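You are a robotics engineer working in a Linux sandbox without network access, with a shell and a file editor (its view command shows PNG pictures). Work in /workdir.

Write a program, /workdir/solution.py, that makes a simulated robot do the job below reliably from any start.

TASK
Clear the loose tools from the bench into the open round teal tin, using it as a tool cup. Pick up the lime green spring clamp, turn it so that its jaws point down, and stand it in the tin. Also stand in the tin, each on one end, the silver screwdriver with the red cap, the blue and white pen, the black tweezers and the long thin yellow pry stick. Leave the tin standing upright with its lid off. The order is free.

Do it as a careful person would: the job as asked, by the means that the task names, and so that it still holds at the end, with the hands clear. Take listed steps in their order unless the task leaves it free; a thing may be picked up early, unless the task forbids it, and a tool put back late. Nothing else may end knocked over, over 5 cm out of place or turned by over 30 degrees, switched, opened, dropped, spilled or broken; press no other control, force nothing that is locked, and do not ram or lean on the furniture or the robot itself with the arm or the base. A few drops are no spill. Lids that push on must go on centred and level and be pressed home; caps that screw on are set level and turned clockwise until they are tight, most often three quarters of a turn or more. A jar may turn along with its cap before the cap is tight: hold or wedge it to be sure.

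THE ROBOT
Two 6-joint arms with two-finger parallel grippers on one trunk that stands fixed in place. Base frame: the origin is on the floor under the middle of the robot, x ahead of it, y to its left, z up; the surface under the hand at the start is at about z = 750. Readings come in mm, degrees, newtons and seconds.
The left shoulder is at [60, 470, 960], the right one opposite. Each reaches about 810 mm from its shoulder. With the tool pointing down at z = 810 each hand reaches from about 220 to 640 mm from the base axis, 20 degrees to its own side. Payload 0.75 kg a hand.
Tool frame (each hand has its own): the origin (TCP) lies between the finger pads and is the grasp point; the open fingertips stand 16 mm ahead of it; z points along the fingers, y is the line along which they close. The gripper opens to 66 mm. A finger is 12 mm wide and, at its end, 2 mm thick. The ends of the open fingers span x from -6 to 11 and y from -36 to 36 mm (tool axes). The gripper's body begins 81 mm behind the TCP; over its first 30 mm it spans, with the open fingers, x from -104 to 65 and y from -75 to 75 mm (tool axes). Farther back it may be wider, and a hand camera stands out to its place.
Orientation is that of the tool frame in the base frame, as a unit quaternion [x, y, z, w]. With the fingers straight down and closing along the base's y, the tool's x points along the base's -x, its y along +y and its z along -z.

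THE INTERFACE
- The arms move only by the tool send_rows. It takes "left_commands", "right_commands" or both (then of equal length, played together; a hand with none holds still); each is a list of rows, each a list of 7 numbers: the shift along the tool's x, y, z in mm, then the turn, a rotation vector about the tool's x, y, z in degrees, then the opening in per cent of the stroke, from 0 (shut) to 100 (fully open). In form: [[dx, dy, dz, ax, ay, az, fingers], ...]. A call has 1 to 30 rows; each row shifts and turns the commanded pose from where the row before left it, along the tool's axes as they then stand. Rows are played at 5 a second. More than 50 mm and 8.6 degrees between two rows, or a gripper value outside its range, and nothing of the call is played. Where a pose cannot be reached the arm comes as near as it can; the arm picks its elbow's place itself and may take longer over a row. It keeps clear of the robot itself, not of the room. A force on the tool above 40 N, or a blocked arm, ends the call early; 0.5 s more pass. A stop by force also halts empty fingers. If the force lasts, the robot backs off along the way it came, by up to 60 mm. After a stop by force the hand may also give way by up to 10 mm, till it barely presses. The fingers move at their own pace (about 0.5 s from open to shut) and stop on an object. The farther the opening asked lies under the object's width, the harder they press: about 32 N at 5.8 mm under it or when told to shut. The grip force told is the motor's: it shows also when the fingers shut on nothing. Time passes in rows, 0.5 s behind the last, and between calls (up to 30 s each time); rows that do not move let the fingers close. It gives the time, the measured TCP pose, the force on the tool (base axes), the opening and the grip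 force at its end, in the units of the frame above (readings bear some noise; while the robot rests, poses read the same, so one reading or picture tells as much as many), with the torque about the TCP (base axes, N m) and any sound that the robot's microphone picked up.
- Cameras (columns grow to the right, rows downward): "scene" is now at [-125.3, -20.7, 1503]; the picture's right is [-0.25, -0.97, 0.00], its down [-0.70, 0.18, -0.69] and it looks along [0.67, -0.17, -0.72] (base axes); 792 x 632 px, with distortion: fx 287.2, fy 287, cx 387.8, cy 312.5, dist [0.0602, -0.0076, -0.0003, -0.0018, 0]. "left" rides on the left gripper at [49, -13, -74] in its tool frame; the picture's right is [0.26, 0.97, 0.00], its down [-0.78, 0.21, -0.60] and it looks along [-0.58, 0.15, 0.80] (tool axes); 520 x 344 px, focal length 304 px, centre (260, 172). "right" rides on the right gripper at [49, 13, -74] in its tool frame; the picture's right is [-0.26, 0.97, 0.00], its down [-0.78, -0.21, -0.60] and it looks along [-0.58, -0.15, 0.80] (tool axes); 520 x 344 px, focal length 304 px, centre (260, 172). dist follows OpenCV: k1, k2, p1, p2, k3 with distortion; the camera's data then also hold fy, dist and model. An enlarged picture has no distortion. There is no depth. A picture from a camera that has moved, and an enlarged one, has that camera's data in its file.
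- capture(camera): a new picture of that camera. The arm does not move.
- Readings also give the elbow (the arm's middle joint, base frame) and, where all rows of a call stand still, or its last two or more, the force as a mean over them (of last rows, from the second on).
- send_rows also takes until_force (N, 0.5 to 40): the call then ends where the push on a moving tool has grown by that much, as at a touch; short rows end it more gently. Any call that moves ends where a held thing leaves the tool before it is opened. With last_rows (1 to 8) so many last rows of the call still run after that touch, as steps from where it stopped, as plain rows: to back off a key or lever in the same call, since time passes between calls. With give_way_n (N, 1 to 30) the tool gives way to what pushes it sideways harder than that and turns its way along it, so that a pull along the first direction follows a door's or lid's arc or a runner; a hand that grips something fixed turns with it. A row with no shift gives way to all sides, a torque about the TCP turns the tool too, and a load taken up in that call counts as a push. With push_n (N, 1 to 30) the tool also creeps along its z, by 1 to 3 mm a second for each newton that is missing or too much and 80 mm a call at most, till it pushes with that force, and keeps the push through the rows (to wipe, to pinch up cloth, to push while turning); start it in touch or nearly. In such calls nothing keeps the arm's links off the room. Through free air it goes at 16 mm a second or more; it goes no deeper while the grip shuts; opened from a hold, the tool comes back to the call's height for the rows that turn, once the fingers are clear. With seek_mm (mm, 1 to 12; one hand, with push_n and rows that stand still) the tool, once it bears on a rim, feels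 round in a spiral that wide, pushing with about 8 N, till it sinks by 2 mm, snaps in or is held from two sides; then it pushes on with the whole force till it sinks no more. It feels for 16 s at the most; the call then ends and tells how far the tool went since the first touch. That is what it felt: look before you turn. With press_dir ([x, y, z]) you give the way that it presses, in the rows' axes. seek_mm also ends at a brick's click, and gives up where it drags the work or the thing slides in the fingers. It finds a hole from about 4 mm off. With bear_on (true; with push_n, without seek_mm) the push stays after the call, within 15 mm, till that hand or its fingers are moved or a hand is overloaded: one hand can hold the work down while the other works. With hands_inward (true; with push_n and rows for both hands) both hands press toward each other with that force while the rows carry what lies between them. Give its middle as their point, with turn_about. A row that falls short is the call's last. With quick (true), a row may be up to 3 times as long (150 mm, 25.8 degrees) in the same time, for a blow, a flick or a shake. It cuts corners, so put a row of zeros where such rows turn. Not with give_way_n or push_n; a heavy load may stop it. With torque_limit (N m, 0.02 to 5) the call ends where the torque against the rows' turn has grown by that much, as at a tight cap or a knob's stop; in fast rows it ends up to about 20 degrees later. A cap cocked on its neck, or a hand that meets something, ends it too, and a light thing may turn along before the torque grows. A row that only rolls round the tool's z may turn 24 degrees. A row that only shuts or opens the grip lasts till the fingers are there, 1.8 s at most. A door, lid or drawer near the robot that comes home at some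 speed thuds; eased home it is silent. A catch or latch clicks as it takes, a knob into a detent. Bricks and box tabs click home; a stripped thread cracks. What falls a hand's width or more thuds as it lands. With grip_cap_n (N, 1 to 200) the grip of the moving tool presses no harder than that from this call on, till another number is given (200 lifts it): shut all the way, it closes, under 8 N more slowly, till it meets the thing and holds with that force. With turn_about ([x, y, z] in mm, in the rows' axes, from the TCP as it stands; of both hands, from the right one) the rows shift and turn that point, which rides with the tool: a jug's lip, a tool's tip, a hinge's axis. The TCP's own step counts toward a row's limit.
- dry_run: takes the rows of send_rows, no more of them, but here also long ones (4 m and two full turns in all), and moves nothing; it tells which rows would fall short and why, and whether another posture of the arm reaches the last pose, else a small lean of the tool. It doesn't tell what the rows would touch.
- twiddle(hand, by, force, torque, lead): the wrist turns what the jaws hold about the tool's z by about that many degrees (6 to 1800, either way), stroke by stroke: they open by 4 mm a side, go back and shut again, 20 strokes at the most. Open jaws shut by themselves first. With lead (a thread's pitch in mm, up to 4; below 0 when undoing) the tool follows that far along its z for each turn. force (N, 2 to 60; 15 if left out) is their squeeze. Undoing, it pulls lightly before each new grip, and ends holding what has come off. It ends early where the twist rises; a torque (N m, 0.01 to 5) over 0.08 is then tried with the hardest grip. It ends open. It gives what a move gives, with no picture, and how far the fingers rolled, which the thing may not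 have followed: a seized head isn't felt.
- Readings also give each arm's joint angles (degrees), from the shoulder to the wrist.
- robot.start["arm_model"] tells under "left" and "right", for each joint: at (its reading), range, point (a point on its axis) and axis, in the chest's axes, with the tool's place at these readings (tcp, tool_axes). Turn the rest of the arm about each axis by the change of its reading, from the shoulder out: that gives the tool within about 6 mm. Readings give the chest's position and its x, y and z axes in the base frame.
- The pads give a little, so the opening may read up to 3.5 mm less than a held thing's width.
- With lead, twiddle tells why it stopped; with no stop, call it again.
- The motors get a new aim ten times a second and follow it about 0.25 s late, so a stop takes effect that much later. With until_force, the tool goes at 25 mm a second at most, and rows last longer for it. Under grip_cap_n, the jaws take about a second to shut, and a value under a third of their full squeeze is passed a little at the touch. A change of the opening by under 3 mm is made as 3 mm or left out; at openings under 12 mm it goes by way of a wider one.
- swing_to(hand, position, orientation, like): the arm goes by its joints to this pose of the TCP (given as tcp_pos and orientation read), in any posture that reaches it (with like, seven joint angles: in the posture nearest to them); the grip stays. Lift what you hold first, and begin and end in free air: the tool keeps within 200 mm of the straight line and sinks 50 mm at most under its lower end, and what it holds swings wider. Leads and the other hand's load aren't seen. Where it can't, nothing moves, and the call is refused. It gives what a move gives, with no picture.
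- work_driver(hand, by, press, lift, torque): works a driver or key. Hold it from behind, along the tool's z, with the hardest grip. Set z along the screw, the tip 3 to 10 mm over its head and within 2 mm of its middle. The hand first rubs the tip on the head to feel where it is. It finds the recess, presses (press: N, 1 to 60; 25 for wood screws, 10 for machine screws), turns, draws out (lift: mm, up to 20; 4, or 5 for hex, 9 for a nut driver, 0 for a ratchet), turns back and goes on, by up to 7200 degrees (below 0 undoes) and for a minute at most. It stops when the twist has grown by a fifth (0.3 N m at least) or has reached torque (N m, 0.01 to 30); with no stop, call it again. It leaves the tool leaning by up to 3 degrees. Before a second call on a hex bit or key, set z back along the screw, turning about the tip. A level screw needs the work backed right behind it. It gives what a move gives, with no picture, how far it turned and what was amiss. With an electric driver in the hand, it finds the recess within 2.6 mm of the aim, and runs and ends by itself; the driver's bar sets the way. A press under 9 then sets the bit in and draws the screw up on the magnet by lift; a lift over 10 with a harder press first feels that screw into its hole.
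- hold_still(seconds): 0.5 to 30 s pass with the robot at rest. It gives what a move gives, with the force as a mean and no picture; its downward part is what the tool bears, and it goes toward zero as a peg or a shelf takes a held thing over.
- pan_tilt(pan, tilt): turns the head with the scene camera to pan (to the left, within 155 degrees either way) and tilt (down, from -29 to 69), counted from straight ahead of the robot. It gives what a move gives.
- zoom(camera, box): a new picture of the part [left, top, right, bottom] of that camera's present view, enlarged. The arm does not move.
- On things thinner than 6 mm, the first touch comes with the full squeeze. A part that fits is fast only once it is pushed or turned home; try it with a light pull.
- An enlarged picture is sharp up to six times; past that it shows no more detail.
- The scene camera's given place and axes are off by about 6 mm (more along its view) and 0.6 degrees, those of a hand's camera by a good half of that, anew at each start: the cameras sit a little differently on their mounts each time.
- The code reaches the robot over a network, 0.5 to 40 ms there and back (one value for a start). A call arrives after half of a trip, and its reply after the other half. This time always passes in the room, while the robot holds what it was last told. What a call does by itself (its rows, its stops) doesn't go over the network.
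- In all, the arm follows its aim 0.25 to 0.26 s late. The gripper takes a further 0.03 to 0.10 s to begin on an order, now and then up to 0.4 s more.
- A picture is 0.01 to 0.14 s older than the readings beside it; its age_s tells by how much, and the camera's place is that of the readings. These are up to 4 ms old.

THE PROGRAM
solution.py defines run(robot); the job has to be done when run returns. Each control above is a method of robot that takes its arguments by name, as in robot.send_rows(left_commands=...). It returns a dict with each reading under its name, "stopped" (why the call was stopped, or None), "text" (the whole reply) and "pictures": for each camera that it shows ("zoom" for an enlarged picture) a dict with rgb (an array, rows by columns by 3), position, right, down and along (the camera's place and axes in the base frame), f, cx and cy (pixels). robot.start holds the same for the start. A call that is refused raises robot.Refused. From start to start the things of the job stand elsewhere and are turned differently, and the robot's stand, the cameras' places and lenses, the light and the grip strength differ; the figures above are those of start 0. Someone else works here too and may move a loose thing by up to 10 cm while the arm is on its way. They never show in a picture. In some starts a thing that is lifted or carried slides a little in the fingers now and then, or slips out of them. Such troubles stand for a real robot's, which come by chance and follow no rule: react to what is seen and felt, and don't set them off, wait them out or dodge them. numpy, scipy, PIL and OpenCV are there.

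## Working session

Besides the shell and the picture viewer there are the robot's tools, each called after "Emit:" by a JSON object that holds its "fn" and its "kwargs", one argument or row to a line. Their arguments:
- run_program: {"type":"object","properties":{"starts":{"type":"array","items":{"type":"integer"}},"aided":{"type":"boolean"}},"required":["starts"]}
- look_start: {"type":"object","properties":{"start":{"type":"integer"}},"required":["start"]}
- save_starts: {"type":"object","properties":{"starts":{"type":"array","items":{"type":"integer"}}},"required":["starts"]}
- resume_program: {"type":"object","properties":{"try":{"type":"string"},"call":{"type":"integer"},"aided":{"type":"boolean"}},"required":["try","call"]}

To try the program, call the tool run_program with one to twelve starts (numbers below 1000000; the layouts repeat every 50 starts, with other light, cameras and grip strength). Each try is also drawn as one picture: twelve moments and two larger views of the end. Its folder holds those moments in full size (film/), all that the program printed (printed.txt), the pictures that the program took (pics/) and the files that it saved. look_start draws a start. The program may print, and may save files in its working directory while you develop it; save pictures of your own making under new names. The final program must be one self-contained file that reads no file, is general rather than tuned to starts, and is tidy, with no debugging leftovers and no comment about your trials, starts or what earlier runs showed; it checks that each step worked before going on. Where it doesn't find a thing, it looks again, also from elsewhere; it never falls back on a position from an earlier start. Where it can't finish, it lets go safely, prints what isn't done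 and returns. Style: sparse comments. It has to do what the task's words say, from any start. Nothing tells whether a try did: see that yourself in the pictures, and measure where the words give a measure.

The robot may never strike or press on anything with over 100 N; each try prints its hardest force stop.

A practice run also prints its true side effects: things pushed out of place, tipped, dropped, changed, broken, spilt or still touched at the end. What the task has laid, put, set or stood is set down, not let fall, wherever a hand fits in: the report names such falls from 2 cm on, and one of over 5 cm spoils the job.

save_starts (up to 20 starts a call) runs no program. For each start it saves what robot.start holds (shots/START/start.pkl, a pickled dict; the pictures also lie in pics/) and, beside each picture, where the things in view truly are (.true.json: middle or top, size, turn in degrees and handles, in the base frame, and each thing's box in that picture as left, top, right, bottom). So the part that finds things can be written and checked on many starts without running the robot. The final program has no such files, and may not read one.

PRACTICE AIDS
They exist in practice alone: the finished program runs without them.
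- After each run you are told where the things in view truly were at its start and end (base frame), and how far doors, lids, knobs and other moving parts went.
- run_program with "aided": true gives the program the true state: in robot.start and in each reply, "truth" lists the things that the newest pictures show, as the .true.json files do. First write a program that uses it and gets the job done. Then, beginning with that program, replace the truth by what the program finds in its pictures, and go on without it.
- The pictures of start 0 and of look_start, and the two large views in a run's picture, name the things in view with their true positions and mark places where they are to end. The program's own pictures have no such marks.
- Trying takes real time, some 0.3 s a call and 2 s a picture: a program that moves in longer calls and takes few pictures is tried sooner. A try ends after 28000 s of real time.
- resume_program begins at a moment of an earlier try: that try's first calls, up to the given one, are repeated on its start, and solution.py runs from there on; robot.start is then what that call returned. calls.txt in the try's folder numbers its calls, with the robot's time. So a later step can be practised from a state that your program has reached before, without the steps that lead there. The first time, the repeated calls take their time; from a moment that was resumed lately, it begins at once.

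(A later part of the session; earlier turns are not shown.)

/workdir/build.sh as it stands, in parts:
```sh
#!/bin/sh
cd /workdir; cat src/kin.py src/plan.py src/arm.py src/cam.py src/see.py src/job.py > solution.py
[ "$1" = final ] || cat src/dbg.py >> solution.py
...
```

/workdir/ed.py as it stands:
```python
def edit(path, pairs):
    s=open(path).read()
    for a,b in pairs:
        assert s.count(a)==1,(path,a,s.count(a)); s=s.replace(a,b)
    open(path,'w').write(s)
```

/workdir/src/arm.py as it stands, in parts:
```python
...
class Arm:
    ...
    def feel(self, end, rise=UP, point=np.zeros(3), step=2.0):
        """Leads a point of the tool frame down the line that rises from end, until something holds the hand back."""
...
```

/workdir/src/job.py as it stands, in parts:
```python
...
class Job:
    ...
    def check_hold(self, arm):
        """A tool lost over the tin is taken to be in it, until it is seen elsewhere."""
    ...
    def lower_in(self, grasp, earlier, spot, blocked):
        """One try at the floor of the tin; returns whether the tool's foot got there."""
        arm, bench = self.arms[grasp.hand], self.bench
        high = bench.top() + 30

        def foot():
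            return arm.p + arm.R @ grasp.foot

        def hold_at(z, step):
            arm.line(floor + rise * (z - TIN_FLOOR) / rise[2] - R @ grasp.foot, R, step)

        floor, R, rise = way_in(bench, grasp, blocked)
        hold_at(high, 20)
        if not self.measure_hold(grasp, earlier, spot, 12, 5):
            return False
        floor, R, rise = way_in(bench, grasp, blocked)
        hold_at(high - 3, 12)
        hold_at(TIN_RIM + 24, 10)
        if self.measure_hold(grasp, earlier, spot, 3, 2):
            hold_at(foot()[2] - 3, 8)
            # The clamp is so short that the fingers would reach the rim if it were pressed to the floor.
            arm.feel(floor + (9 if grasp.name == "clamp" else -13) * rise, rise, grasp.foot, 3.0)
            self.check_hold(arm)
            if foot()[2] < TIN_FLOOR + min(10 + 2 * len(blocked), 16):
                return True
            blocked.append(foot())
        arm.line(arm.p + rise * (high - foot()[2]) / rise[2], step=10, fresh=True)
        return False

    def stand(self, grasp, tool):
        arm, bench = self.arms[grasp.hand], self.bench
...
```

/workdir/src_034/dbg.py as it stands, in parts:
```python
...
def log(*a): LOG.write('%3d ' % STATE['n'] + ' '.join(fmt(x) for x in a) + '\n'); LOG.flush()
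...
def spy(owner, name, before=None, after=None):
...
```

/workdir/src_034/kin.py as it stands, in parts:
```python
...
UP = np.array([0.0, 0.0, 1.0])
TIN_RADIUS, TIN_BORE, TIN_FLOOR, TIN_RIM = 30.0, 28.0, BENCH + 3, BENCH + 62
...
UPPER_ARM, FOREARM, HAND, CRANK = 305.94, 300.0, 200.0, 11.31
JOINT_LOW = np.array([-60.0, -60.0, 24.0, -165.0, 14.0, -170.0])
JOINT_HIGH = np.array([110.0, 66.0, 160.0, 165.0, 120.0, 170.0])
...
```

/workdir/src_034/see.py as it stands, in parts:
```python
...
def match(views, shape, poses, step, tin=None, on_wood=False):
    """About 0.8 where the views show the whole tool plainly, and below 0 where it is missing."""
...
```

```bash
cd /workdir && cat src/arm.py src/cam.py src/dbg.py
```

```text
# ---------------------------------------------------------------- arms

class Arm:
    """Moves one arm, leading each joint by as much as friction makes it lag."""

    def __init__(self, robot, hand):
        self.robot, self.hand = robot, hand
        self.read(robot.start)
        self.command = (self.p, self.R)
        self.sense = np.zeros(6)
        self.opening = 66.0

    def read(self, reply):
        self.p = np.array(reply[self.hand + "_tcp_pos"], float)
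        self.R = Rotation.from_quat(reply[self.hand + "_orientation"]).as_matrix()
        self.q = ik(self.hand, self.p, self.R)
        self.force = np.array(reply[self.hand + "_force"], float)
        self.width = reply[self.hand + "_grip_width"]

    def lead(self, q, sense):
        reach = np.linalg.norm((arm_frames(self.hand, q)[1] - SHOULDER[self.hand])[:2])
        return sense * np.array([0.15, 0.72 if sense[1] > 0 else 0.1 + 0.0034 * reach, 0.35, 0.2, 0.3, 0.2])

    def send(self, poses, opening=None):
        """Plays commanded poses; returns whether they all ran."""
        if opening is not None:
            self.opening = opening
        rows, ends = [], []
        p0, R0 = self.command
        for p, R in poses:
            twist = spin_of(R0.T @ R)
            n = int(max(np.linalg.norm(p - p0) / 48, np.linalg.norm(twist) / 8.4)) + 1
            for i in range(n):
                shift = (R0 @ spin(twist * i / n)).T @ (p - p0) / n
                rows.append([*map(float, shift), *map(float, twist / n), float(np.clip(self.opening / 0.66, 0, 100))])
                ends.append((p0 + (p - p0) * (i + 1) / n, R0 @ spin(twist * (i + 1) / n)))
            p0, R0 = p, R
        for i in range(0, len(rows), 30):
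            reply = self.robot.send_rows(**{self.hand + "_commands": rows[i:i + 30]})
            self.read(reply)
            self.command = ends[min(i + 30, len(rows)) - 1]
            if reply["stopped"] or "short by" in reply["text"]:
                self.command, self.sense = (self.p, self.R), np.zeros(6)
                return False
        return True

    def follow(self, path, opening=None, fresh=False):
        trim = np.clip(ik(self.hand, *self.command) - self.q - self.lead(self.q, self.sense), -0.6, 0.6) * (not fresh)
        poses, turning_point, before = [], self.q, self.sense
        for q in path:
            moved = np.abs(q - turning_point) > 0.07
            self.sense = np.where(moved, np.sign(q - turning_point), self.sense)
            turning_point = np.where(moved, q, turning_point)
            kept = trim * (self.sense == before) * np.exp(-np.abs(q - self.q) / 12)
            poses.append(fk(self.hand, q + self.lead(q, self.sense) + kept))
        return self.send(poses, opening)

    def line(self, p, R=None, step=20.0, opening=None, fresh=False):
        R = self.R if R is None else R
        twist = spin_of(R @ self.R.T)
        n = int(max(np.linalg.norm(p - self.p) / step, np.linalg.norm(twist) / (0.25 * step))) + 1
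        parts = np.linspace(0, 1, n + 1)[1:, None]
        path = ik(self.hand, self.p + parts * (p - self.p), spin(parts * twist) @ self.R)
        return self.follow(path, opening, fresh)

    def lag(self):
        return self.p[2] - self.command[0][2]

    def resync(self):
        """Makes up for any drift between the robot's commanded pose and the one kept here."""
        p, R = fk(self.hand, self.q + self.lead(self.q, self.sense))
        if np.linalg.norm(self.command[0] - p) > 7 or np.linalg.norm(spin_of(self.command[1] @ R.T)) > 1.5:
            self.command = (p, R)

    def grip(self, opening, rows, rise=0.0):
        """Sets the fingers. A small rise of the command takes weight off the hand without lifting it."""
        if not self.send([(self.command[0] + rise * UP, self.command[1])] * rows, opening):
            self.send([self.command] * rows)

    def feel(self, end, rise=UP, point=np.zeros(3), step=2.0):
        """Leads a point of the tool frame down the line that rises from end, until something holds the hand back."""
        self.line(self.p - step * rise)
        lags, forces, steered = [], [], np.zeros(3)
        for _ in range(8 + int((self.p + self.R @ point - end) @ rise / step)):
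            offset = self.p + self.R @ point - end
            if offset[2] < 0:
                return
            lags.append(self.lag())
            forces.append(self.force[2])
            steer = np.clip(steered - 0.45 * (offset - rise * offset[2] / rise[2]), -7, 7) - steered
            steered += steer
            if not self.send([(self.command[0] - step * rise + steer, self.command[1])]):
                return
            behind = self.lag() - np.median(lags[-6:])
            pressing = self.force[2] - np.median(forces[-6:]) > 3 or np.linalg.norm(self.force) > 34
            if len(lags) > 1 and (behind > 1 and pressing or behind > 7):
                return


# ---------------------------------------------------------------- cameras

WOOD_TINT = np.array([0.19, 0.0, -0.37])
WORK_AREA = np.array([(x, y, BENCH) for x in range(330, 561, 8) for y in range(-350, 451, 8)])


def ramp(x, low, high):
    return np.clip((x - low) / (high - low), 0, 1)


def balanced(rgb, cast):
    """The picture without its cast. Burnt-out white stays white, and burnt-out red on wood is restored."""
    r, g, b = (rgb * np.exp(-cast * ramp(rgb.min(-1, keepdims=True), 250, 220))).transpose(2, 0, 1)
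    restored = g * np.clip(np.sqrt(g / (b + 1)), 1, 1.22) * ramp(rgb[..., 0], 240, 250)
    return np.dstack([np.maximum(r, restored), g, b]).astype(np.float32)


def colour_maps(logs):
    """How much each pixel is of each colour. Black and dull are log scales, of use only in differences."""
    r, g, b = logs.transpose(2, 0, 1)
    red, blue = r - g, b - g
    wood = ramp(red, -0.03, 0.04) * ramp(red, 0.5, 0.4) * ramp(red - blue, 0.2, 0.32) * ramp(red - blue, 1.25, 1.05)
    lit = (wood > 0.9) & (g > 4.0)
    light = logs.max(-1) - (np.median(r[lit]) if lit.any() else 5.1)
    return {
        "lime": ramp(red, -0.02, -0.14) * ramp(blue - red, -0.1, -0.3),
        "yellow": ramp(blue + red, -0.4, -0.7) * ramp(red, -0.08, 0.0) * ramp(red, 0.42, 0.3),
        "blue": ramp(blue, 0.2, 0.45) * ramp(red, 0.1, 0.0),
        "red": ramp(red, 0.5, 0.8) * ramp(blue, -0.35, -0.15),
        "grey": ramp(np.abs(red - blue + 0.05), 0.4, 0.2) * ramp(np.abs(red), 0.25, 0.15) * ramp(light, -1.7, -1.2),
        "teal": ramp(red, -0.1, -0.25) * ramp(blue, -0.3, -0.15) * ramp(blue, 0.35, 0.2),
        "wood": wood * ramp(light, -1.3, -0.9),
        "black": -light / 0.7 - 0.8 * ramp(blue, 0.2, 0.4),
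        "dull": -r,
    }


class View:
    """A picture and its camera, whose given place is moved by shift.
    Casts gathers the colour casts of that camera's pictures; their median is taken out."""

    def __init__(self, picture, casts, shift=0.0):
        self.position = np.array(picture["position"], float) + shift
        axes = np.array([picture[k] for k in ("right", "down", "along")], float).T
        self.axes = Rotation.from_matrix(axes).as_matrix()
        self.f = np.array([picture["f"], picture.get("fy", picture["f"])], float)
        self.centre = np.array([picture["cx"], picture["cy"]], float)
        self.dist = picture.get("dist")
        self.size = np.array(picture["rgb"].shape[1::-1])
        rgb = cv2.GaussianBlur(picture["rgb"].astype(np.float32), (0, 0), 0.8)
        casts += self.cast_on_wood(rgb)
        self.logs = np.log(balanced(rgb, np.median(casts or [np.zeros(3)], 0)) + 10)
        self.as_read, self.change = (self.position, self.axes), None
        maps = colour_maps(self.logs)
        self.layer = {name: i for i, name in enumerate(maps)}
        self.maps = np.concatenate(list(maps.values())).astype(np.float32)
        self.clear = np.ones(picture["rgb"].shape[:2], np.float32)

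    def cast_on_wood(self, rgb):
        """The cast, as a list of one or none, from the bench top where that is not dark, burnt out or paled by glare."""
        uv = self.project(WORK_AREA[(WORK_AREA - self.position) @ self.axes[:, 2] > 20])
        u, v = uv[((uv >= 0) & (uv < self.size)).all(1)].astype(int).T
        if len(u) < 200:
            return []
        logs = np.log(rgb[v, u] + 10)
        tints = (logs - logs[:, 1:2])[(logs[:, 1] > np.percentile(logs[:, 1], 60) - 0.4) & (rgb[v, u].max(1) < 245)]
        if len(tints) < 0.3 * len(logs):
            return []
        warmth = tints[:, 0] - tints[:, 2]
        return [np.median(tints[warmth >= np.median(warmth)], 0) - WOOD_TINT]

    def since(self, earlier, target):
        """Takes over the correction of an earlier view from the same place, and notes what has changed near the target."""
        self.position = self.position + earlier.position - earlier.as_read[0]
        self.axes = earlier.axes @ earlier.as_read[1].T @ self.axes
        creep = np.c_[np.eye(2), self.project(target) - earlier.project(target)]
        self.change = self.logs - cv2.warpAffine(earlier.logs, creep, self.logs.shape[1::-1], borderMode=cv2.BORDER_REPLICATE)
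        return self

    def project(self, points):
        d = (np.asarray(points, np.float32) - self.position.astype(np.float32)) @ self.axes.astype(np.float32)
        xy = d[..., :2] / np.maximum(d[..., 2:], 1)
        if self.dist is not None:
            r2 = (xy**2).sum(-1, keepdims=True)
            xy = xy * (1 + self.dist[0] * r2 + self.dist[1] * r2**2)
        return self.centre.astype(np.float32) + self.f.astype(np.float32) * xy

    def on_level(self, pixels, z):
        xy = (np.asarray(pixels, float) - self.centre) / self.f
        d = np.concatenate([xy, np.ones_like(xy[..., :1])], -1) @ self.axes.T
        return self.position + d * (z - self.position[2]) / np.minimum(d[..., 2:], -1e-3)

    def pixels_of(self, colour):
        i, height = self.layer[colour], self.size[1]
        return self.maps[i * height:(i + 1) * height]

    def colour_at(self, uv, colours):
        """Colours names one map, or one for each place along the last axis of the pixels."""
        rows = np.array([self.layer[c] for c in np.atleast_1d(colours)], np.float32) * int(self.size[1])
        return lookup(self.maps, uv[..., 0] - 0.5, np.clip(uv[..., 1] - 0.5, 0, int(self.size[1]) - 1) + rows)

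    def seen_at(self, uv):
        return lookup(self.clear, uv[..., 0] - 0.5, uv[..., 1] - 0.5, cv2.BORDER_CONSTANT)

    def hide(self, points, margin=0):
        """Leaves out the part of the picture that a body with these corners covers."""
        hull = cv2.convexHull(np.clip(self.project(points), -9999, 9999).astype(np.int32))
        cv2.fillConvexPoly(self.clear, hull, 0)
        cv2.polylines(self.clear, [hull], True, 0, 2 * int(margin) + 1)

    def hide_fingers(self, arm):
        h = arm.width / 2
        for side in (-1, 1):
            corners = [(x, side * y, z) for xs, ys, z in (((-4, 8), (h, h + 2), 16), ((-22, 22), (h + 6, h + 30), -45))
                       for x in xs for y in ys]
            self.hide(arm.p + np.array(corners) @ arm.R.T, self.f[0] / 50)


def lookup(image, u, v, border=cv2.BORDER_REPLICATE):
    rows = (np.resize(a.astype(np.float32, copy=False), (a.size // 256 + 1, 256)) for a in (u, v))
    found = cv2.remap(image, *rows, cv2.INTER_LINEAR, borderMode=border)
    return found.reshape(-1, *image.shape[2:])[:u.size].reshape(u.shape + image.shape[2:])


def box_corners(centre, half):
    return centre + np.array([(x, y, z) for x in (-1, 1) for y in (-1, 1) for z in (-1, 1)]) * half


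def pillar(centre, radius, top):
    ring = centre * [1, 1, 0] + radius * heading(np.arange(0, 360, 20.0))
    return np.concatenate([ring + BENCH * UP, ring + top * UP])


import pickle, time, os, traceback
LOG = open('log.txt', 'w'); META = []; TRUTH = []; STATE = dict(n=0, t=0)
NAMES = dict(screwdriver='red capped screwdriver', pen='blue pen', tweezers='black tweezers', stick='yellow pry stick', clamp='lime spring clamp')
def fmt(x):
    if isinstance(x, (float, np.floating)): return '%.2f' % x
    if isinstance(x, np.ndarray): return '[' + ' '.join('%.1f' % v for v in x.ravel()) + ']'
    return str(x)
def log(*a): LOG.write('%3d ' % STATE['n'] + ' '.join(fmt(x) for x in a) + '\n'); LOG.flush()
class Spy:
    def __init__(self, robot): self.r = robot; self.start = robot.start; self.Refused = robot.Refused
    def __getattr__(self, name):
        def call(**k):
            reply = getattr(self.r, name)(**k); STATE['n'] += 1; STATE['t'] = reply.get('time_s', STATE['t'])
            if name not in ('zoom', 'capture'):
                import re
                shape = re.sub(r'[-0-9.]+', '#', reply['text'])
                for line in shape.splitlines():
                    if line not in STATE.setdefault('lines', set()) and name == 'send_rows' and STATE['n'] > 2 or 'short' in line or 'reach' in line:
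                        log('TEXT', reply['text'].splitlines()[shape.splitlines().index(line)][:300])
                    STATE['lines'].add(line)
            if reply.get('stopped'): log('STOP', reply['stopped'])
            if name in ('zoom', 'capture'):
                TRUTH[:] = reply.get('truth', [])
                META.append(dict(n=STATE['n'], truth=list(TRUTH), keys=[x for x in reply if x not in ('pictures', 'truth', 'text')]))
            return reply
        return call
def spy(owner, name, before=None, after=None):
    f = owner[name] if isinstance(owner, dict) else getattr(owner, name)
    def g(*a, **k):
        if before: before(*a, **k)
        r = f(*a, **k)
        if after: after(r, *a, **k)
        return r
    if isinstance(owner, dict): owner[name] = g
    else: setattr(owner, name, g)
def keep(tag, **k):
    if META: META[-1].setdefault('fits', []).append(dict(tag=tag, **k))
def cams(views): return [(v.position, v.axes) for v in views]
def lean(t): return 'lean %.0f@%.0f' % (np.degrees(np.arccos(t.rise[2])), bearing(t.rise))
G = globals()
def a_near(r, views, tool, off, askew, on_wood=False):
    if not on_wood:
        log('  near', r[1], (r[0].middle - tool.middle)[:2], float(wrap(bearing(r[0].axis) - bearing(tool.axis)))); keep('near', tool=vars(r[0]), prior=vars(tool))
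spy(G, 'lying_near', after=a_near)
def a_any(r, view, name, allowed): STATE.setdefault('any', []).append('%s %.2f' % (name[:3], r[1]))
spy(G, 'lying_anywhere', after=a_any)
def a_tin(r, views, seeds): STATE.setdefault('any', []).append('tin %.2f' % r[1]); STATE['tin'] = r[1]
spy(G, 'tin_near', after=a_tin)
spy(G, 'find_lid', after=lambda r, v: STATE.setdefault('any', []).append('lid %.2f' % r[1]))
def a_survey(r, job):
    b = job.bench
    log('SURVEY t=%.0f' % STATE['t'], ', '.join(STATE.pop('any', [])), 'tin', b.tin, *[n[:3] + fmt(np.array([*t.middle[:2], bearing(t.axis)])) for n, t in b.lying.items()])
    keep('survey', tin=b.tin, lid=b.lid, lying={n: vars(t) for n, t in b.lying.items()})
    if not os.path.exists('bench.pkl') and b.room is not None:
        pickle.dump(dict(tin=b.tin, lid=b.lid, lying={n: (t.middle, t.axis) for n, t in b.lying.items()}, room=b.room.astype(np.float16), headroom=b.headroom.astype(np.float16)), open('bench.pkl', 'wb'))
spy(Job, 'survey', before=lambda j: STATE.pop('any', 0), after=a_survey)
spy(Job, 'pick', before=lambda j, g, t: log('PICK', t.name, g.hand, np.array([g.end, g.reach, g.tilt, g.roll, g.skew, g.cost]), "aside %d" % g.aside, "fix", j.scene_shift[:2]), after=lambda r, j, g, t: log('  lifted', j.arms[g.hand].width, 'grip z', j.taken[1][2] - g.pose(t)[0][2]))
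spy(Job, 'relay', before=lambda j, g, t, s: log('RELAY to', s.middle[:2], float(bearing(s.axis))))
spy(Job, 'lay', before=lambda j, g, p, R: log('  lay', p))
def a_feel(r, arm, end, rise=UP, point=np.zeros(3), step=2.0):
    o = arm.p + arm.R @ point - end; log('  felt', bool(o[2] > 0), arm.p - STATE['p0'], 'astray', (o - rise * o[2] / rise[2])[:2], 'force', arm.force)
spy(Arm, 'feel', before=lambda arm, *a, **k: STATE.update(p0=arm.p), after=a_feel)
def a_align(r, view, tin): log('  align', r, 'tin', STATE['tin'], tin[:2], spin_of(view.axes @ STATE['cam'][1].T), view.position - STATE['cam'][0]); keep('align', cam=cams([view]), tin=tin)
spy(G, 'align_on_tin', before=lambda v, t: STATE.update(cam=(v.position, v.axes)), after=a_align)
def a_standing(r, views, tool, tin, off):
    log('    in', tool.name, r[1], r[0].foot - tin - [0, 0, 3], lean(r[0])); keep('standing', tool=vars(r[0]), prior=vars(tool), cam=cams(views), tin=tin)
spy(G, 'standing_near', after=a_standing)
def a_held(r, views, tool, reach, tin, off, askew):
    log('  held', r[1], r[0].foot - tool.foot, '%.1f deg' % np.degrees(np.arccos(np.clip(r[0].rise @ tool.rise, -1, 1))), 'tin', STATE['tin']); keep('held', tool=vars(r[0]), prior=vars(tool), cam=cams(views), tin=tin, reach=reach)
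spy(G, 'held_near', after=a_held)
def a_way(r, bench, grasp, blocked):
    STATE['floor'] = r[0]; log('  way', (r[0] - bench.tin)[:2], 'lean %.0f@%.0f' % (np.degrees(np.arccos(r[2][2])), bearing(r[2])), 'az %.0f' % bearing(r[1][:, 2]))
spy(G, 'way_in', after=a_way)
def a_lower(r, job, grasp, earlier, spot, blocked):
    arm = job.arms[grasp.hand]
    log('  DOWN' if r else '  NOT IN', (arm.p + arm.R @ grasp.foot if r else blocked[-1] if blocked else np.zeros(3)) - job.bench.tin - [0, 0, 3])
def b_sync(arm): STATE['c0'] = arm.command
def a_sync(r, arm):
    if arm.command is not STATE['c0']: log('RESYNC', arm.hand, STATE['c0'][0] - arm.command[0], spin_of(STATE['c0'][1] @ arm.command[1].T))
spy(Arm, 'resync', before=b_sync, after=a_sync)
spy(Job, 'lower_in', after=a_lower)
def a_route(r, bench, hand, start, goal, opening, load, other):
    gap = path_gap(bench, hand, r, opening, load, other)
    if gap.min() < 8: log('  tight route', hand, gap[0], gap.min(), gap[-1])
spy(G, 'route', after=a_route)
TRACE = open('trace.txt', 'w')
def a_read(r, arm, reply):
    if hasattr(arm, 'command'):
        import inspect
        who = [f.function for f in inspect.stack(0)[2:7] if f.function not in ('g', 'send', 'follow')]
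        TRACE.write('%3d %s %-14s p %s cmd-p %s F %s w %.1f/%.0f g %.0f q %s\n' % (STATE['n'], arm.hand[0], '<'.join(who[:2]), fmt(arm.p), fmt(STATE['cmd'] - arm.p), fmt(arm.force), arm.width, arm.opening, reply[arm.hand + '_finger_force'], np.round(arm.q).astype(int))); TRACE.flush()
spy(Arm, 'read', after=a_read)
spy(Arm, 'send', before=lambda arm, poses, *a, **k: STATE.update(cmd=poses[-1][0]))
_init = Setback.__init__
def _setback(self, *a): log('SETBACK', *a); _init(self, *a)
Setback.__init__ = _setback
_run = run
def run(robot):
    try: _run(Spy(robot))
    except Exception: log(traceback.format_exc()); print(traceback.format_exc()[-600:])
    finally:
        log('END t=%.0f' % STATE['t']); pickle.dump(META, open('meta.pkl', 'wb'))
```

```bash
cd /workdir && cat src/see.py; cat ev.py; cat t36.py; ls runs | tail -30
```

```text
# ---------------------------------------------------------------- seeing

KNOT_CELLS = 8
SEEN_IN_TIN = {"clamp": 0.6, "tweezers": 0.07, "stick": 0.02, "screwdriver": 0.03, "pen": 0.09}

# Stretches of each tool from its tail to its head: where the stretch ends, its colour, and there
# how far its two arms lie from the middle, their half width and their half height.
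SHAPES = {
    "clamp": [(0, "lime", 15, 2.2, 5), (46, "lime", 4.3, 4, 5), (77, "lime", 2.7, 2.7, 5)],
    "open clamp": [(0, "lime", 4.2, 2.2, 5), (46, "lime", 4.5, 4, 5), (77, "lime", 9.7, 2.7, 5)],
    "screwdriver": [(0, "red", 0, 5.5, 5.5), (10, "red", 0, 5.5, 5.5), (10.1, "grey", 0, 3, 3), (45, "grey", 0, 3, 3),
                    (49, "grey", 0, 4.5, 4.5), (94, "grey", 0, 4.5, 4.5), (103, "grey", 0, 2, 2),
                    (103.1, "black", 0, 1, 1), (128, "black", 0, 1, 1)],
    "pen": [(0, "blue", 0, 3, 3), (4, "blue", 0, 5.5, 5.5), (38, "blue", 0, 5.5, 5.5), (97, "grey", 0, 4.7, 4.7),
            (126, "blue", 0, 4.7, 4.7), (136, "blue", 0, 1, 1)],
    "tweezers": [(0, "black", 0, 1, 3.5), (16, "black", 0.8, 0.8, 4), (62, "black", 3.6, 0.8, 4.5), (112, "black", 4.4, 0.6, 1.2)],
    "stick": [(0, "yellow", 0, 2.5, 2.5), (114, "yellow", 0, 2.5, 2.5), (124, "yellow", 0, 0.8, 0.8)],
}


def outline(shape, step):
    """Stations along a shape, with one more beyond each end."""
    ends, colours, *sizes = zip(*SHAPES[shape])
    count = round(ends[-1] / step)
    along = np.concatenate([[-2], (np.arange(count) + 0.5) * ends[-1] / count, [ends[-1] + 2]])
    part = np.clip(np.searchsorted(ends, along), 0, len(ends) - 1)
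    return along, np.array(colours)[part], *(np.interp(along, ends, size) for size in sizes)


def standing_out(view, shape, tail, axis, across, step, tin, on_wood):
    """For each pose and station: how well the tool stands out from both its sides, and whether that is in view."""
    along, colours, spread, half_width, half_height = outline(shape, step)
    middle = (tail[:, None] + along[:, None] * axis[:, None]).astype(np.float32)
    sight = view.position - (tail + along.mean() * axis)
    sideways = unit(np.cross(axis, sight))
    facing = (sideways * across).sum(-1, keepdims=True)
    flat, edgewise = np.abs(facing), np.sqrt(np.maximum(1 - facing**2, 0))
    half = np.where(spread > 0, half_width * flat + half_height * edgewise, np.hypot(half_width * flat, half_height * edgewise))
    uv = view.project(middle)
    wide = view.project(middle + sideways[:, None]) - uv
    arm = view.project(middle + spread[:, None] * (np.sign(facing) * across)[:, None]) - uv if spread.any() else 0
    inner = arm + np.maximum(half - spread * flat, 0)[..., None] / 2 * wide
    outer = arm + (half + 1 + 0.3 * step)[..., None] * wide
    probes = uv + np.stack([inner, -inner, outer, -outer])
    a, b, left, right = view.colour_at(probes, colours)
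    value = np.clip((a + b) / 2 - np.maximum(left, right), -0.2, 1)
    if view.change is not None:
        a, b, left, right = lookup(view.change, probes[..., 0] - 0.5, probes[..., 1] - 0.5)
        fresh = np.minimum(*(np.abs((a + b) / 2 - side).sum(-1) for side in (left, right))) - np.abs(left - right).sum(-1) / 4
        value = 0.4 * value + 0.6 * np.clip(fresh / 0.7, 0, 1)
    if on_wood:
        value *= view.colour_at(uv + np.stack([outer + 2 * wide, -outer - 2 * wide]), "wood").mean(0)**2
    seen = view.seen_at(uv) * np.where(colours == "red", 2.5, 1)
    if tin is not None:
        seen *= over_rim(view, middle, tin) * np.linalg.norm(np.cross(axis, unit(sight)), axis=-1, keepdims=True)
    return value, seen


def over_rim(view, points, tin):
    """Whether the camera sees points that are in or above the tin."""
    sight = view.position - points
    back = (TIN_RIM - points[..., 2]) / sight[..., 2]
    mouth = np.hypot(points[..., 0] + back * sight[..., 0] - tin[0], points[..., 1] + back * sight[..., 1] - tin[1])
    return np.where(back > 0, ramp(mouth, TIN_BORE, TIN_BORE - 2), 1)


def match(views, shape, poses, step, tin=None, on_wood=False):
    """About 0.8 where the views show the whole tool plainly, and below 0 where it is missing."""
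    values = []
    for view in views:
        value, seen = standing_out(view, shape, *poses, step, tin, on_wood)
        beyond = (seen * np.maximum(value, 0))[:, [0, -1]].sum(1)
        values.append(((seen * (value - 0.15))[:, 1:-1].sum(1) - beyond) / (value.shape[1] - 2))
    return (np.mean(values, 0) + np.min(values, 0)) / 2


def clamp_match(views, tin):
    """A measure of how well a clamp in the tin explains the lime there; its arms hide too much for outlines."""
    along, _, spread, _, _ = (a[1:-1] for a in outline("clamp", 5.0))
    patches = []
    for view in views:
        zone = np.zeros_like(view.clear)
        cv2.fillConvexPoly(zone, cv2.convexHull(view.project(pillar(tin, 46, TIN_RIM + 24)).astype(np.int32)), 1)
        v, u = np.nonzero(view.pixels_of("lime") * zone > 0.5)
        patches.append((np.c_[u, v] + 0.5)[RANDOM.permutation(len(u))[:60]])

    def measure(tail, axis, across):
        arms = tail[:, None, None] + along[:, None] * axis[:, None, None] + np.outer([-1, 1], spread)[..., None] * across[:, None, None]
        total = 0
        for view, pixels in zip(views, patches):
            uv = view.project(arms)
            seen = view.seen_at(uv) * over_rim(view, arms, tin)
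            total = total + (seen * (view.colour_at(uv, "lime") - 0.8)).mean((1, 2))
            if len(pixels):
                first, span = uv[:, :, None, 0], uv[:, :, None, -1] - uv[:, :, None, 0]
                part = np.clip(((pixels - first) * span).sum(-1) / ((span**2).sum(-1) + 1), 0, 1)
                apart = np.linalg.norm(pixels - first - part[..., None] * span, axis=-1).min(1)
                apart *= np.linalg.norm(view.position - tin) / view.f[0]
                total = total + (1 / (1 + (apart / 7)**2)).mean(1)
        return total / len(views)

    return measure


def climb(score, seeds, spread, climbers=16, rounds=14, brood=30):
    """The best parameters found by random steps from the best seeds. Score takes them and a coarseness."""
    values = np.concatenate([score(part, 7.0) for part in np.array_split(seeds, len(seeds) // 4000 + 1)])
    best = []
    for _ in range(min(climbers, len(seeds))):
        best.append(seeds[values.argmax()])
        values[(np.abs(seeds - best[-1]) <= spread).all(1)] = -np.inf
    best = np.array(best)
    for i in range(rounds):
        keep = max(2, round(climbers * 0.87**i))
        best = best[:keep]
        steps = RANDOM.standard_t(3, (len(best), brood * climbers // keep, len(spread))) * spread * 0.8**i
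        steps *= RANDOM.random(steps.shape) < 0.7
        steps[:, 0] = 0
        tried = best[:, None] + steps
        values = score(tried.reshape(-1, len(spread)), 5.0 if i < rounds / 3 else 2.5).reshape(len(best), -1)
        best = tried[np.arange(len(best)), values.argmax(1)][np.argsort(-values.max(1))]
    return best[0], values.max()


def spots_of(view, colour, z, count):
    """Random places on the level z at which the picture shows thin things of a colour."""
    image = view.pixels_of(colour)
    if colour == "black":
        image = ramp(cv2.morphologyEx(image, cv2.MORPH_TOPHAT, np.ones((25, 25))), 0.4, 0.9)
    v, u = np.nonzero(image * view.clear > 0.5)
    chosen = RANDOM.permutation(len(u))[:count]
    return view.on_level(np.c_[u[chosen], v[chosen]] + 0.5, z)


def lying_poses(name, params):
    axis = heading(params[:, 2])
    middle = np.c_[params[:, :2], np.full(len(params), BENCH + TOOLS[name]["height"] / 2)]
    return middle - axis * TOOLS[name]["length"] / 2, axis, np.cross(UP, axis)


def lying_near(views, tool, off, askew, on_wood=False):
    """The tool as seen near where it is thought to lie, and how well it matches."""
    thought, doubt = np.array([*tool.middle[:2], bearing(tool.axis)]), np.array([off, off, askew])

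    def score(params, step):
        value = match(views, tool.name, lying_poses(tool.name, params), step, on_wood=on_wood)
        return value - 0.01 * (((params - thought) / doubt)**2).sum(1)

    found, value = climb(score, thought + 1.4 * doubt * RANDOM.normal(size=(3000, 3)), np.array([2.5, 2.5, 2.5]), 8)
    return Lying(tool.name, found, heading(found[2])), value


def lying_anywhere(view, name, allowed):
    """The best match for a tool among the allowed places, and how good it is."""
    length = TOOLS[name]["length"]
    key = SHAPES[name][0][1]
    spots = spots_of(view, key, BENCH + 4, 60000)
    spots = spots[allowed(spots)]
    if not len(spots):
        return None, -1.0
    cells = np.unique(np.round(spots[:, :2] / 6), axis=0, return_index=True)[1]
    spots = spots[RANDOM.choice(cells, 16000)]
    angles = RANDOM.uniform(0, 360, len(spots))
    ends, colours = zip(*[part[:2] for part in SHAPES[name]])
    keyed = [s for s in range(1, length) if colours[np.searchsorted(ends, s)] == key]
    middles = spots + (length / 2 - RANDOM.choice(keyed, len(spots)))[:, None] * heading(angles)

    def score(params, step):
        return match([view], name, lying_poses(name, params), step, on_wood=True) - ~allowed(params)

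    found, _ = climb(score, np.c_[middles[:, :2], angles], np.array([4.0, 4.0, 3.0]))
    tools = [lying_near([view], Lying(name, found, end * heading(found[2])), 5, 2, True) for end in (1, -1)]
    return max(tools, key=lambda pair: pair[1])


def upright_poses(name, end, foot, rise, across):
    across = unit(across - (across * rise).sum(-1, keepdims=True) * rise)
    return (foot + TOOLS[name]["length"] * rise, -rise, across) if end > 0 else (foot, rise, across)


def held_near(views, tool, reach, tin, off, askew):
    """The tool, held at reach above its foot, as seen near where it is thought to hang, and how well it matches."""
    shape = "open clamp" if tool.name == "clamp" else tool.name
    doubt = np.array([off, off, 0.7 * off, *[reach * np.radians(askew)] * 2])

    def pose(params):
        rise = unit(reach * tool.rise + params[:, 3:] @ np.eye(2, 3))
        return tool.foot + params[:, :3] + reach * (tool.rise - rise), rise

    def score(params, step):
        poses = upright_poses(tool.name, tool.end, *pose(params), tool.across)
        return match(views, shape, poses, step, tin) - 0.02 * np.log1p((params / doubt)**2 / 2).sum(1)

    found, value = climb(score, doubt * RANDOM.standard_t(5, (16000, 5)), np.full(5, 3.0), rounds=16, brood=40)
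    foot, rise = pose(found[None])
    return Upright(tool.name, tool.end, foot[0], rise[0], tool.across), value


def standing_near(views, tool, tin, off):
    """A tool in the tin as seen, its foot thought to be within about off of where it was, and how well it matches."""
    room = TIN_BORE - min(tool.spec["half_width"], 4)
    mouth = tool.foot + tool.rise * (TIN_RIM - tool.foot[2]) / tool.rise[2]
    thought = np.array([*(tool.foot - tin)[:2], tool.foot[2] - TIN_FLOOR, *(mouth - tin)[:2], bearing(tool.across) / 6])

    def pose(params):
        foot = np.append(tin[:2], TIN_FLOOR) + params[:, :3]
        return foot, unit(np.append(tin[:2], TIN_RIM) + params[:, 3:5] @ np.eye(2, 3) - foot), heading(6 * params[:, 5])

    def score(params, step):
        radii = np.stack([np.hypot(params[:, 0], params[:, 1]), np.hypot(params[:, 3], params[:, 4])])
        cost = 0.01 * np.maximum(0, radii - room).sum(0) + 0.002 * np.abs(params[:, 2]) + 0.01 * np.maximum(0, -3 - params[:, 2])
        cost += 0.015 * np.log1p(((params - thought)[:, :2]**2).sum(1) / off**2) + 0.1 * np.maximum(0, params[:, 2] - 45)
        poses = upright_poses(tool.name, tool.end, *pose(params))
        return (lime(*poses) if lime else match(views, tool.name, poses, step, tin)) - cost

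    lime = clamp_match(views, tin) if tool.name == "clamp" else None
    count = 6000
    near = thought + RANDOM.normal(size=(count // 3, 6)) * 3
    mouths = heading(RANDOM.uniform(0, 360, count)) * room * RANDOM.random((count, 1))**0.3
    far = np.c_[thought[:2] + RANDOM.normal(size=(count, 2)) * off, RANDOM.exponential(4, count), mouths[:, :2], RANDOM.uniform(0, 30, count)]
    found, value = climb(score, np.concatenate([near, far]), np.full(6, 2.5), rounds=16, brood=40)
    foot, rise, across = pose(found[None])
    return Upright(tool.name, tool.end, foot[0], rise[0], upright_poses(tool.name, 1, foot, rise, across)[2][0]), value


def tin_match(view, centres, step, turns=None):
    """How well the picture shows an open tin at each of the places, the camera being turned by turns."""
    gap = 0.6 + 0.35 * step
    toward = bearing(view.position - centres)[:, None]
    ring = heading(toward + np.linspace(0, 360, round(120 / step), endpoint=False))
    far = heading(toward + np.linspace(95, 265, round(60 / step)))
    wall = heading(toward + np.repeat([-85, 85], round(24 / step)))
    base = heading(toward + np.linspace(-60, 60, round(24 / step)))
    levels = np.tile(np.linspace(BENCH + 8, TIN_RIM - 2, round(24 / step)), 2)[:, None]

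    def read(colour, ways, radius, z):
        points = centres[:, None] + radius * ways + (z - BENCH) * UP
        if turns is not None:
            points = view.position + (points - view.position) @ turns
        uv = view.project(points)
        return view.colour_at(uv, colour), view.seen_at(uv)

    def edge(colour, ways, radius, z, contrast):
        (inside, seen), (outside, _) = (read(colour, ways, radius + way * gap, z) for way in (-1, 1))
        return (np.clip((inside - outside) / contrast, -0.3, 1) * seen).mean(1)

    rim = np.clip((read("black", ring, TIN_BORE - gap - 0.5, TIN_RIM)[0] - read("black", ring, TIN_BORE + 1, TIN_RIM)[0]) / 0.5, -0.3, 1)
    teal = read("teal", ring, TIN_BORE - 4, TIN_RIM)[0].mean(1)
    sides = 0.8 * edge("dull", far, TIN_RADIUS, TIN_RIM, 0.9) + 0.5 * edge("dull", wall, TIN_RADIUS, levels, 0.6)
    bodiless = ramp(read("black", base, TIN_RADIUS, BENCH + 28)[0], 0.7, 0.3).mean(1)
    return (sides + 0.7 * edge("dull", base, TIN_RADIUS, BENCH, 0.4) + 1.5 * rim.mean(1) + 0.5 * teal - 1.5 * bodiless) / 4


def tin_near(views, seeds):
    """The tin's place, sought from the seeds, and how well it matches."""
    def score(xy, step):
        return np.mean([tin_match(view, xy @ np.eye(2, 3) + BENCH * UP, step) for view in views], 0)

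    if not len(seeds):
        return None, -1.0
    seeds = seeds[RANDOM.integers(len(seeds), size=5000), :2] + RANDOM.normal(size=(5000, 2)) * 6
    found, value = climb(score, seeds, np.full(2, 3.0), 8, 12, 16)
    return np.append(found, BENCH), value


def find_lid(view):
    """The lid's place and how well it matches: a teal disc with wood around it."""
    ring = heading(np.arange(0, 360, 15.0))

    def score(xy, step):
        def share(colour, radius):
            uv = view.project((xy @ np.eye(2, 3) + LID_TOP * UP)[:, None] + radius * ring)
            return (view.colour_at(uv, colour) * view.seen_at(uv)).mean(1)

        return (share("teal", 15) + share("teal", LID_RADIUS - 2) - share("teal", LID_RADIUS + 3) + share("wood", 46)) / 3

    spots = spots_of(view, "teal", LID_TOP, 4000)
    if not len(spots):
        return None, -1.0
    found, value = climb(score, spots[:, :2], np.full(2, 3.0), 8, 10, 16)
    return np.append(found, BENCH), value


def hide_tin(bench, view):
    view.hide(pillar(bench.tin, TIN_RADIUS + 3, TIN_RIM), 1)
    for tool in bench.standing.values():
        view.hide(box_corners(tool.points()[:, None], 7).reshape(-1, 3), 1)


def draw_charts(bench, view):
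    """Whatever is not wood, nor a thing of the job, may be equipment as tall as the picture allows.
    What the tools in the tin screen off is taken from the last picture with the tin empty."""
    hide_tin(bench, view)
    screened = view.clear == 0
    if bench.lid is not None:
        view.hide(pillar(bench.lid, LID_RADIUS + 3, LID_TOP), 2)
    for tool in bench.lying.values():
        view.hide(np.concatenate([pillar(end, tool.spec["half_width"], BENCH + 10) for end in tool.points()[::8]]), 1)
    cells = CHART_CORNER + CHART_CELL * np.stack(np.indices(CHART_SIZE), -1)
    u, v = np.moveaxis(view.project(cells) - 0.5, -1, 0)
    bare, warmth = view.pixels_of("wood"), view.logs[..., 0] - view.logs[..., 2]
    usual = np.median(lookup(warmth, u[..., 0], v[..., 0])[lookup(bare, u[..., 0], v[..., 0]) > 0.5])
    bare = ndimage.median_filter(np.maximum(bare * (warmth < usual + 0.2), 1 - view.clear), 3)
    if bench.standing:
        bare[screened] = bench.bare[screened]
    else:
        bench.bare = bare
    wood = lookup(ndimage.grey_opening(bare, 5), u, v, cv2.BORDER_CONSTANT) > 0.5
    patches, _ = ndimage.label(ndimage.binary_erosion(wood[..., 0], iterations=7))
    wide = np.isin(patches, 1 + np.flatnonzero(np.bincount(patches.ravel())[1:] > 150))
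    spots, _ = ndimage.label(~wood[..., 0], np.ones((3, 3)))
    wood[np.bincount(spots.ravel())[spots] <= KNOT_CELLS] = True
    top = ndimage.binary_dilation(wide, iterations=13, mask=wood[..., 0])
    behind_edge = np.cumsum(top, 0) > 3
    solid = np.logical_and.accumulate(~wood, 2) & behind_edge[..., None] & (cells[..., 2] <= BENCH + EQUIPMENT_HEIGHT)
    bench.room = CHART_CELL * ndimage.distance_transform_edt(top)
    bench.headroom = CHART_CELL * (ndimage.distance_transform_edt(~solid) - ndimage.distance_transform_edt(solid) + solid - 0.5)


def align_on_tin(view, tin):
    """Corrects the camera of a view so that it sees the tin where that stands; returns how well it matches."""
    look = unit(np.append(tin[:2], TIN_RIM) - view.position)
    side = unit(np.cross(look, UP))
    frame = np.array([side, np.cross(look, side), look])
    doubt = np.array([6.0, 6.0, 4.0, 4.0, 12.0])

    # The turn of the camera about its three axes, and its place: round the tin in height, and along its view.
    def camera(params):
        orbit = spin(params[:, 3:4] * side)
        shift = (orbit @ look) * (params[:, 4:] - distance) + distance * look
        return orbit @ spin(params[:, :3] * [1, 1, 2] @ frame), shift

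    def score(params, step):
        turns, shift = camera(params)
        return tin_match(view, tin - shift, step, turns) - 0.01 * ((params / doubt)**2).sum(1)

    distance = np.linalg.norm(np.append(tin[:2], TIN_RIM) - view.position)
    seeds = RANDOM.normal(size=(8000, 5)) * doubt * [1, 1, 0.3, 0.5, 0.5]
    found, value = climb(score, seeds, np.array([0.5, 0.5, 1.0, 2.0, 5.0]), 8, 16, 40)
    turns, shift = camera(found[None])
    view.axes, view.position = turns[0] @ view.axes, view.position + shift[0]
    return value
"""Anomalies in the logs of tries."""
import sys,re,glob
for d in sys.argv[1:]:
    L=open(d+'/log.txt').read().splitlines(); out=[]; cur=''
    for l in L:
        w=l.split()
        if len(w)<2: continue
        if w[1]=='PICK': cur=w[2][:3]+w[3][0].upper(); out.append(cur)
        elif w[1]=='INJECT': out.append('[[%s %s]]'%(w[0],' '.join(w[2:])))
        elif w[1]=='RELAY': out.append('relay')
        elif w[1]=='SETBACK': out.append('<<%s:%s>>'%(w[0],' '.join(w[2:])))
        elif w[1]=='STOP': out.append('<<%s:STOP %s>>'%(w[0],' '.join(w[6:16])))
        elif w[1]=='NOT': z=float(w[-1].strip(']')); out.append('<%s:notin %s>'%(w[0],'%.0f'%z if z>-500 else 'unseen'))
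        elif w[1]=='DOWN': out.append('z%.0f'%float(w[-1].strip(']')))
        elif w[1]=='tight': out.append('<%s:tight %s>'%(w[0],' '.join(w[3:])))
        elif w[1]=='felt' and w[2]=='False' and not (cur[:3]=='cla' and float(l.split(']')[0].split()[-1])<-50): out.append('<%s:nofeel>'%w[0])
        elif w[1]=='held' and float(w[2])<(0.2 if cur[:3]=="scr" else 0.3): out.append('<%s:held %s>'%(w[0],w[2]))
        elif w[1]=='near' and float(w[2])<0.25: out.append('<%s:near %s>'%(w[0],w[2]))
        elif w[1]=='align' and float(w[2])<0.5: out.append('<%s:align %s>'%(w[0],w[2]))
        elif w[1]=='in' and float(w[3])<(0.7 if w[2]=='clamp' else 0.08): out.append('<%s:%s %s>'%(w[0],w[2][:3],w[3]))
        elif w[1]=='RESYNC': out.append('<%s:resync>'%w[0])
        elif w[1]=='END': out.append(w[2])
        elif w[1].startswith('Traceback'): out.append('<<TRACEBACK>>')
    print(d.split('/')[-1],' '.join(out))
import glob,re,numpy as np
for f in sorted(glob.glob('runs/03*/trace.txt')+glob.glob('runs/02[5-9]*/trace.txt')):
    bad=[]
    for l in open(f):
        m=re.match(r'\s*(\d+) (\w) (\S+).* q \[(.*?)\]',l)
        q=np.array(m[4].split(),float)
        if abs(q[3])>130 or q[4]<17 or abs(q[5])>166: bad.append((int(m[1]),m[2],m[3],q.astype(int).tolist()))
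    if bad: print(f.split('/')[1],len(bad),bad[0],bad[-1])
034_start103
034_start110
034_start112
034_start113
034_start115
034_start117
035_start111
035_start114
035_start116
035_start118
036_start119
036_start120
036_start121
036_start122
036_start123
036_start124
036_start125
036_start160
036_start161
036_start162
037_start121
037_start126
037_start127
037_start128
037_start129
037_start130
037_start131
037_start132
037_start133
037_start167
```

```bash
cd /workdir && cp -r src src_037 && PYTHONPATH=. python - <<'EOF'
from ed import edit
edit('src/kin.py', [("JOINT_LOW = np.array([-60.0, -60.0, 24.0, -165.0, 14.0, -170.0])", "JOINT_LOW = np.array([-60.0, -60.0, 24.0, -90.0, 14.0, -170.0])")])
edit('src/job.py', [("""            hold_at(foot()[2] - 3, 8)
            # The clamp is so short that the fingers would reach the rim if it were pressed to the floor.
            arm.feel(floor + (9 if grasp.name == "clamp" else -13) * rise, rise, grasp.foot, 3.0)
            self.check_hold(arm)
            if foot()[2] < TIN_FLOOR + min(10 + 2 * len(blocked), 16):
                return True
            blocked.append(foot())
""", """            hold_at(foot()[2] - 3, 8)
            on_line = np.linalg.norm(np.cross(foot() - floor, rise)) < 12
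            if on_line:
                # The clamp is so short that the fingers would reach the rim if it were pressed to the floor.
                arm.feel(floor + (9 if grasp.name == "clamp" else -13) * rise, rise, grasp.foot, 3.0)
                self.check_hold(arm)
            inside = np.linalg.norm((foot() - bench.tin)[:2]) < TIN_RADIUS
            if inside and foot()[2] < TIN_FLOOR + min(10 + 2 * len(blocked), 16):
                return True
            blocked.append(foot() if on_line else floor)
""")])
edit('src/dbg.py', [("spy(Arm, 'feel', before=lambda arm, *a, **k: STATE.update(p0=arm.p), after=a_feel)",
"""def b_feel(arm, end, rise=UP, point=np.zeros(3), step=2.0):
    STATE.update(p0=arm.p)
    if step == 3.0: log('  online', float(np.linalg.norm(np.cross(arm.p + arm.R @ point - end, rise))))
spy(Arm, 'feel', before=b_feel, after=a_feel)""")])
EOF
./build.sh; python - <<'EOF'
import glob,re,numpy as np
Q=[]
for f in sorted(glob.glob('/workdir/runs/03*/trace.txt')):
    for l in open(f):
        m=re.match(r'\s*(\d+) (\w) (\S+).* q \[(.*?)\]',l)
        Q.append(np.array(m[4].split(),float))
Q=np.array(Q)
print(np.percentile(Q,[0,0.1,1,5,50,95,99,99.9,100],axis=0))
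EOF
grep -h "DOWN" runs/03[067]*/log.txt | python -c "
import sys,re,numpy as np
v=np.array([[float(x) for x in re.search(r'\[(.*)\]',l)[1].split()] for l in sys.stdin]); r=np.hypot(v[:,0],v[:,1]); print(np.sort(r)[-15:])"
```

```text
[[  -9.  -29.   33.  -60.   21. -174.]
 [  -9.  -29.   40.  -57.   22. -171.]
 [  -5.  -28.   43.  -33.   29. -165.]
 [  -4.  -27.   50.  -18.   32. -151.]
 [  34.   38.   89.   30.   44.  -90.]
 [  56.   59.  128.  129.   75.  144.]
 [  61.   63.  134.  154.   87.  162.]
 [  67.   65.  141.  176.   99.  169.]
 [  67.   67.  155.  176.  100.  170.]]
[19.99024762 20.02498439 20.04120755 20.17250604 20.26079959 20.30492551
 20.56428944 20.60509646 20.60873601 20.66518812 20.77931664 20.97736876
 21.20023585 23.70358623 27.15161137]
```

```bash
cd /workdir && grep -H "DOWN" runs/03[067]*/log.txt | python -c "
import sys,re,numpy as np
for l in sys.stdin:
    v=[float(x) for x in re.search(r'\[(.*)\]',l)[1].split()]
    if np.hypot(v[0],v[1])>21: print(l.strip())"; sed -n 1,60p runs/037_start121/log.txt | cut -c1-170
```

```text
runs/037_start121/log.txt:224   DOWN [-13.6 23.5 -6.4]
runs/037_start129/log.txt:386   DOWN [11.9 20.5 2.6]
runs/037_start130/log.txt:230   DOWN [-0.1 -21.2 1.4]
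  6 SURVEY t=8 tin 0.91, tin 0.23, lid 0.39, lid 0.97, cla 0.81, twe 0.38, sti -0.01, scr 0.80, pen 0.84, cla -1.00, twe 0.83, sti 0.82, scr 0.04, pen 0.07 tin [347.3 -78
  6 RELAY to [360.0 -220.0] 105.00
  6 PICK clamp right [1.0 69.0 0.0 -16.0 0.0 6.2] aside 13 fix [0.0 0.0]
  6   tight route right 161.38 5.49 5.49
  9   near 0.09 [8.7 21.4] -5.34
  9   tight route right 3.00 3.00 136.68
 13 SURVEY t=28 tin 0.91, tin 0.25, lid 0.39, lid 0.98, cla 0.81, twe 0.17, sti -0.01, scr 0.80, pen 0.85, cla -1.00, twe 0.83, sti 0.81, scr 0.14, pen 0.05 tin [352.0 -5
 13 RELAY to [360.0 -195.0] 120.00
 13 PICK clamp right [1.0 69.0 0.0 -16.0 0.0 6.4] aside 13 fix [4.7 18.9]
 13   tight route right 142.59 3.00 3.00
 15   near 0.28 [2.5 3.8] -7.51
 18   near 0.39 [0.4 4.3] 0.62
 21   near 0.41 [-1.5 2.3] 0.84
 29   felt True [-0.7 0.9 -15.2] astray [1.0 1.7] force [11.2 9.9 5.6]
 31 TEXT left_mean force: [2.54, 0.01, -0.54]
 31 TEXT right_mean force: [19.11, 21.99, 2.81]
 34   felt True [0.0 -0.1 -0.1] astray [0.2 1.7] force [14.3 18.6 10.6]
 37   lifted 7.10 grip z 0.65
 37   lay [364.7 -230.3 766.0]
 44   felt True [-0.7 0.5 -9.2] astray [-1.2 -0.2] force [-11.9 -6.5 13.4]
 51 SURVEY t=74 tin 0.91, tin 0.25, lid 0.37, lid 0.98, cla 0.82, twe 0.17, sti -0.02, scr 0.80, pen 0.85, cla -1.00, twe 0.83, sti 0.80, scr 0.16, pen 0.08 tin [351.1 -5
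 51 PICK clamp right [1.0 70.0 17.0 0.0 0.0 0.5] aside 0 fix [3.8 21.5]
 53   near 0.56 [1.4 1.8] -3.60
 56   near 0.53 [0.5 -3.6] -0.91
 59   near 0.49 [0.3 0.6] -0.12
 66   felt True [-0.2 -2.1 -11.9] astray [-1.3 -1.4] force [-18.7 -10.0 15.8]
 71   felt True [0.4 0.3 -0.2] astray [0.1 -0.2] force [-15.2 -9.6 18.7]
 73 TEXT heard: thud
 74   lifted 13.80 grip z 3.48
 79   align 0.93 tin 0.88 [351.1 -56.8] [0.2 0.5 1.9] [-3.9 15.5 6.5]
 79   way [0.3 3.0] lean 0@0 az 84
 82   held 0.43 [-10.4 24.1 -2.4] 1.8 deg tin 0.78
 82   way [0.7 2.9] lean 0@0 az 76
 86   held 0.41 [-3.8 1.1 0.8] 0.7 deg tin 0.88
109   felt False [-0.6 1.1 -69.8] astray [-2.1 -2.1] force [-8.4 -6.4 7.0]
109   DOWN [-1.3 0.8 7.0]
115   align 0.73 tin 0.76 [351.5 -56.1] [-0.2 -0.6 0.9] [-4.6 17.9 3.4]
115     in clamp 0.91 [-4.1 -2.5 8.1] lean 19@76
120 SURVEY t=152 tin 0.78, tin 0.25, lid 0.39, lid 0.98, cla -1.00, twe 0.17, sti -1.00, scr 0.80, pen 0.85, cla -1.00, twe 0.83, sti 0.80, scr 0.16, pen 0.07 tin [351.4 
120 RELAY to [360.0 -220.0] 105.00
120 PICK screwdriver right [-1.0 25.6 -12.0 0.0 -28.0 6.1] aside 0 fix [3.6 21.7]
122   near 0.55 [-7.7 -4.5] 0.46
125   near 0.71 [1.2 -3.1] -0.13
133   felt True [2.4 -3.5 -15.5] astray [-0.2 -0.6] force [-10.7 -23.5 10.5]
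138   felt True [0.2 0.6 -0.3] astray [0.5 0.8] force [-5.0 -8.5 12.2]
141   lifted 5.10 grip z 0.18
141   lay [370.2 -257.9 767.4]
141   tight route right -4.93 -4.93 36.90
149   felt True [-0.9 -0.4 -8.5] astray [-1.3 -0.4] force [-7.5 -2.6 11.0]
156 SURVEY t=207 tin 0.77, tin 0.24, lid 0.40, lid 0.98, cla -0.13, twe 0.19, sti -1.00, scr 0.79, pen 0.85, cla -1.00, twe 0.83, sti 0.81, scr 0.04, pen 0.06 tin [349.6 
156 PICK tweezers left [-1.0 86.0 12.0 0.0 0.0 1.1] aside 0 fix [1.7 20.5]
158   near 0.49 [5.9 -4.0] -1.26
161   near 0.44 [1.2 1.0] -0.48
169   felt True [0.9 4.1 -13.6] astray [0.1 1.5] force [-22.4 20.7 9.0]
177   felt True [0.1 -0.1 -0.1] astray [0.6 0.5] force [3.8 -3.9 17.9]
180   lifted 3.90 grip z 2.22
184   align 0.77 tin 0.76 [349.5 -57.0] [-2.5 -0.5 3.8] [2.1 7.9 1.5]
184     in clamp 0.98 [-1.8 -2.2 5.1] lean 18@76
184   way [-5.0 -17.5] lean 5@15 az -46
185 TEXT left hand out of reach, approached as far as the arm can: row 4 (row 4: joint 4 at its end (1 is at the shoulder); short by 3.0 mm and 1.0 degrees)
```

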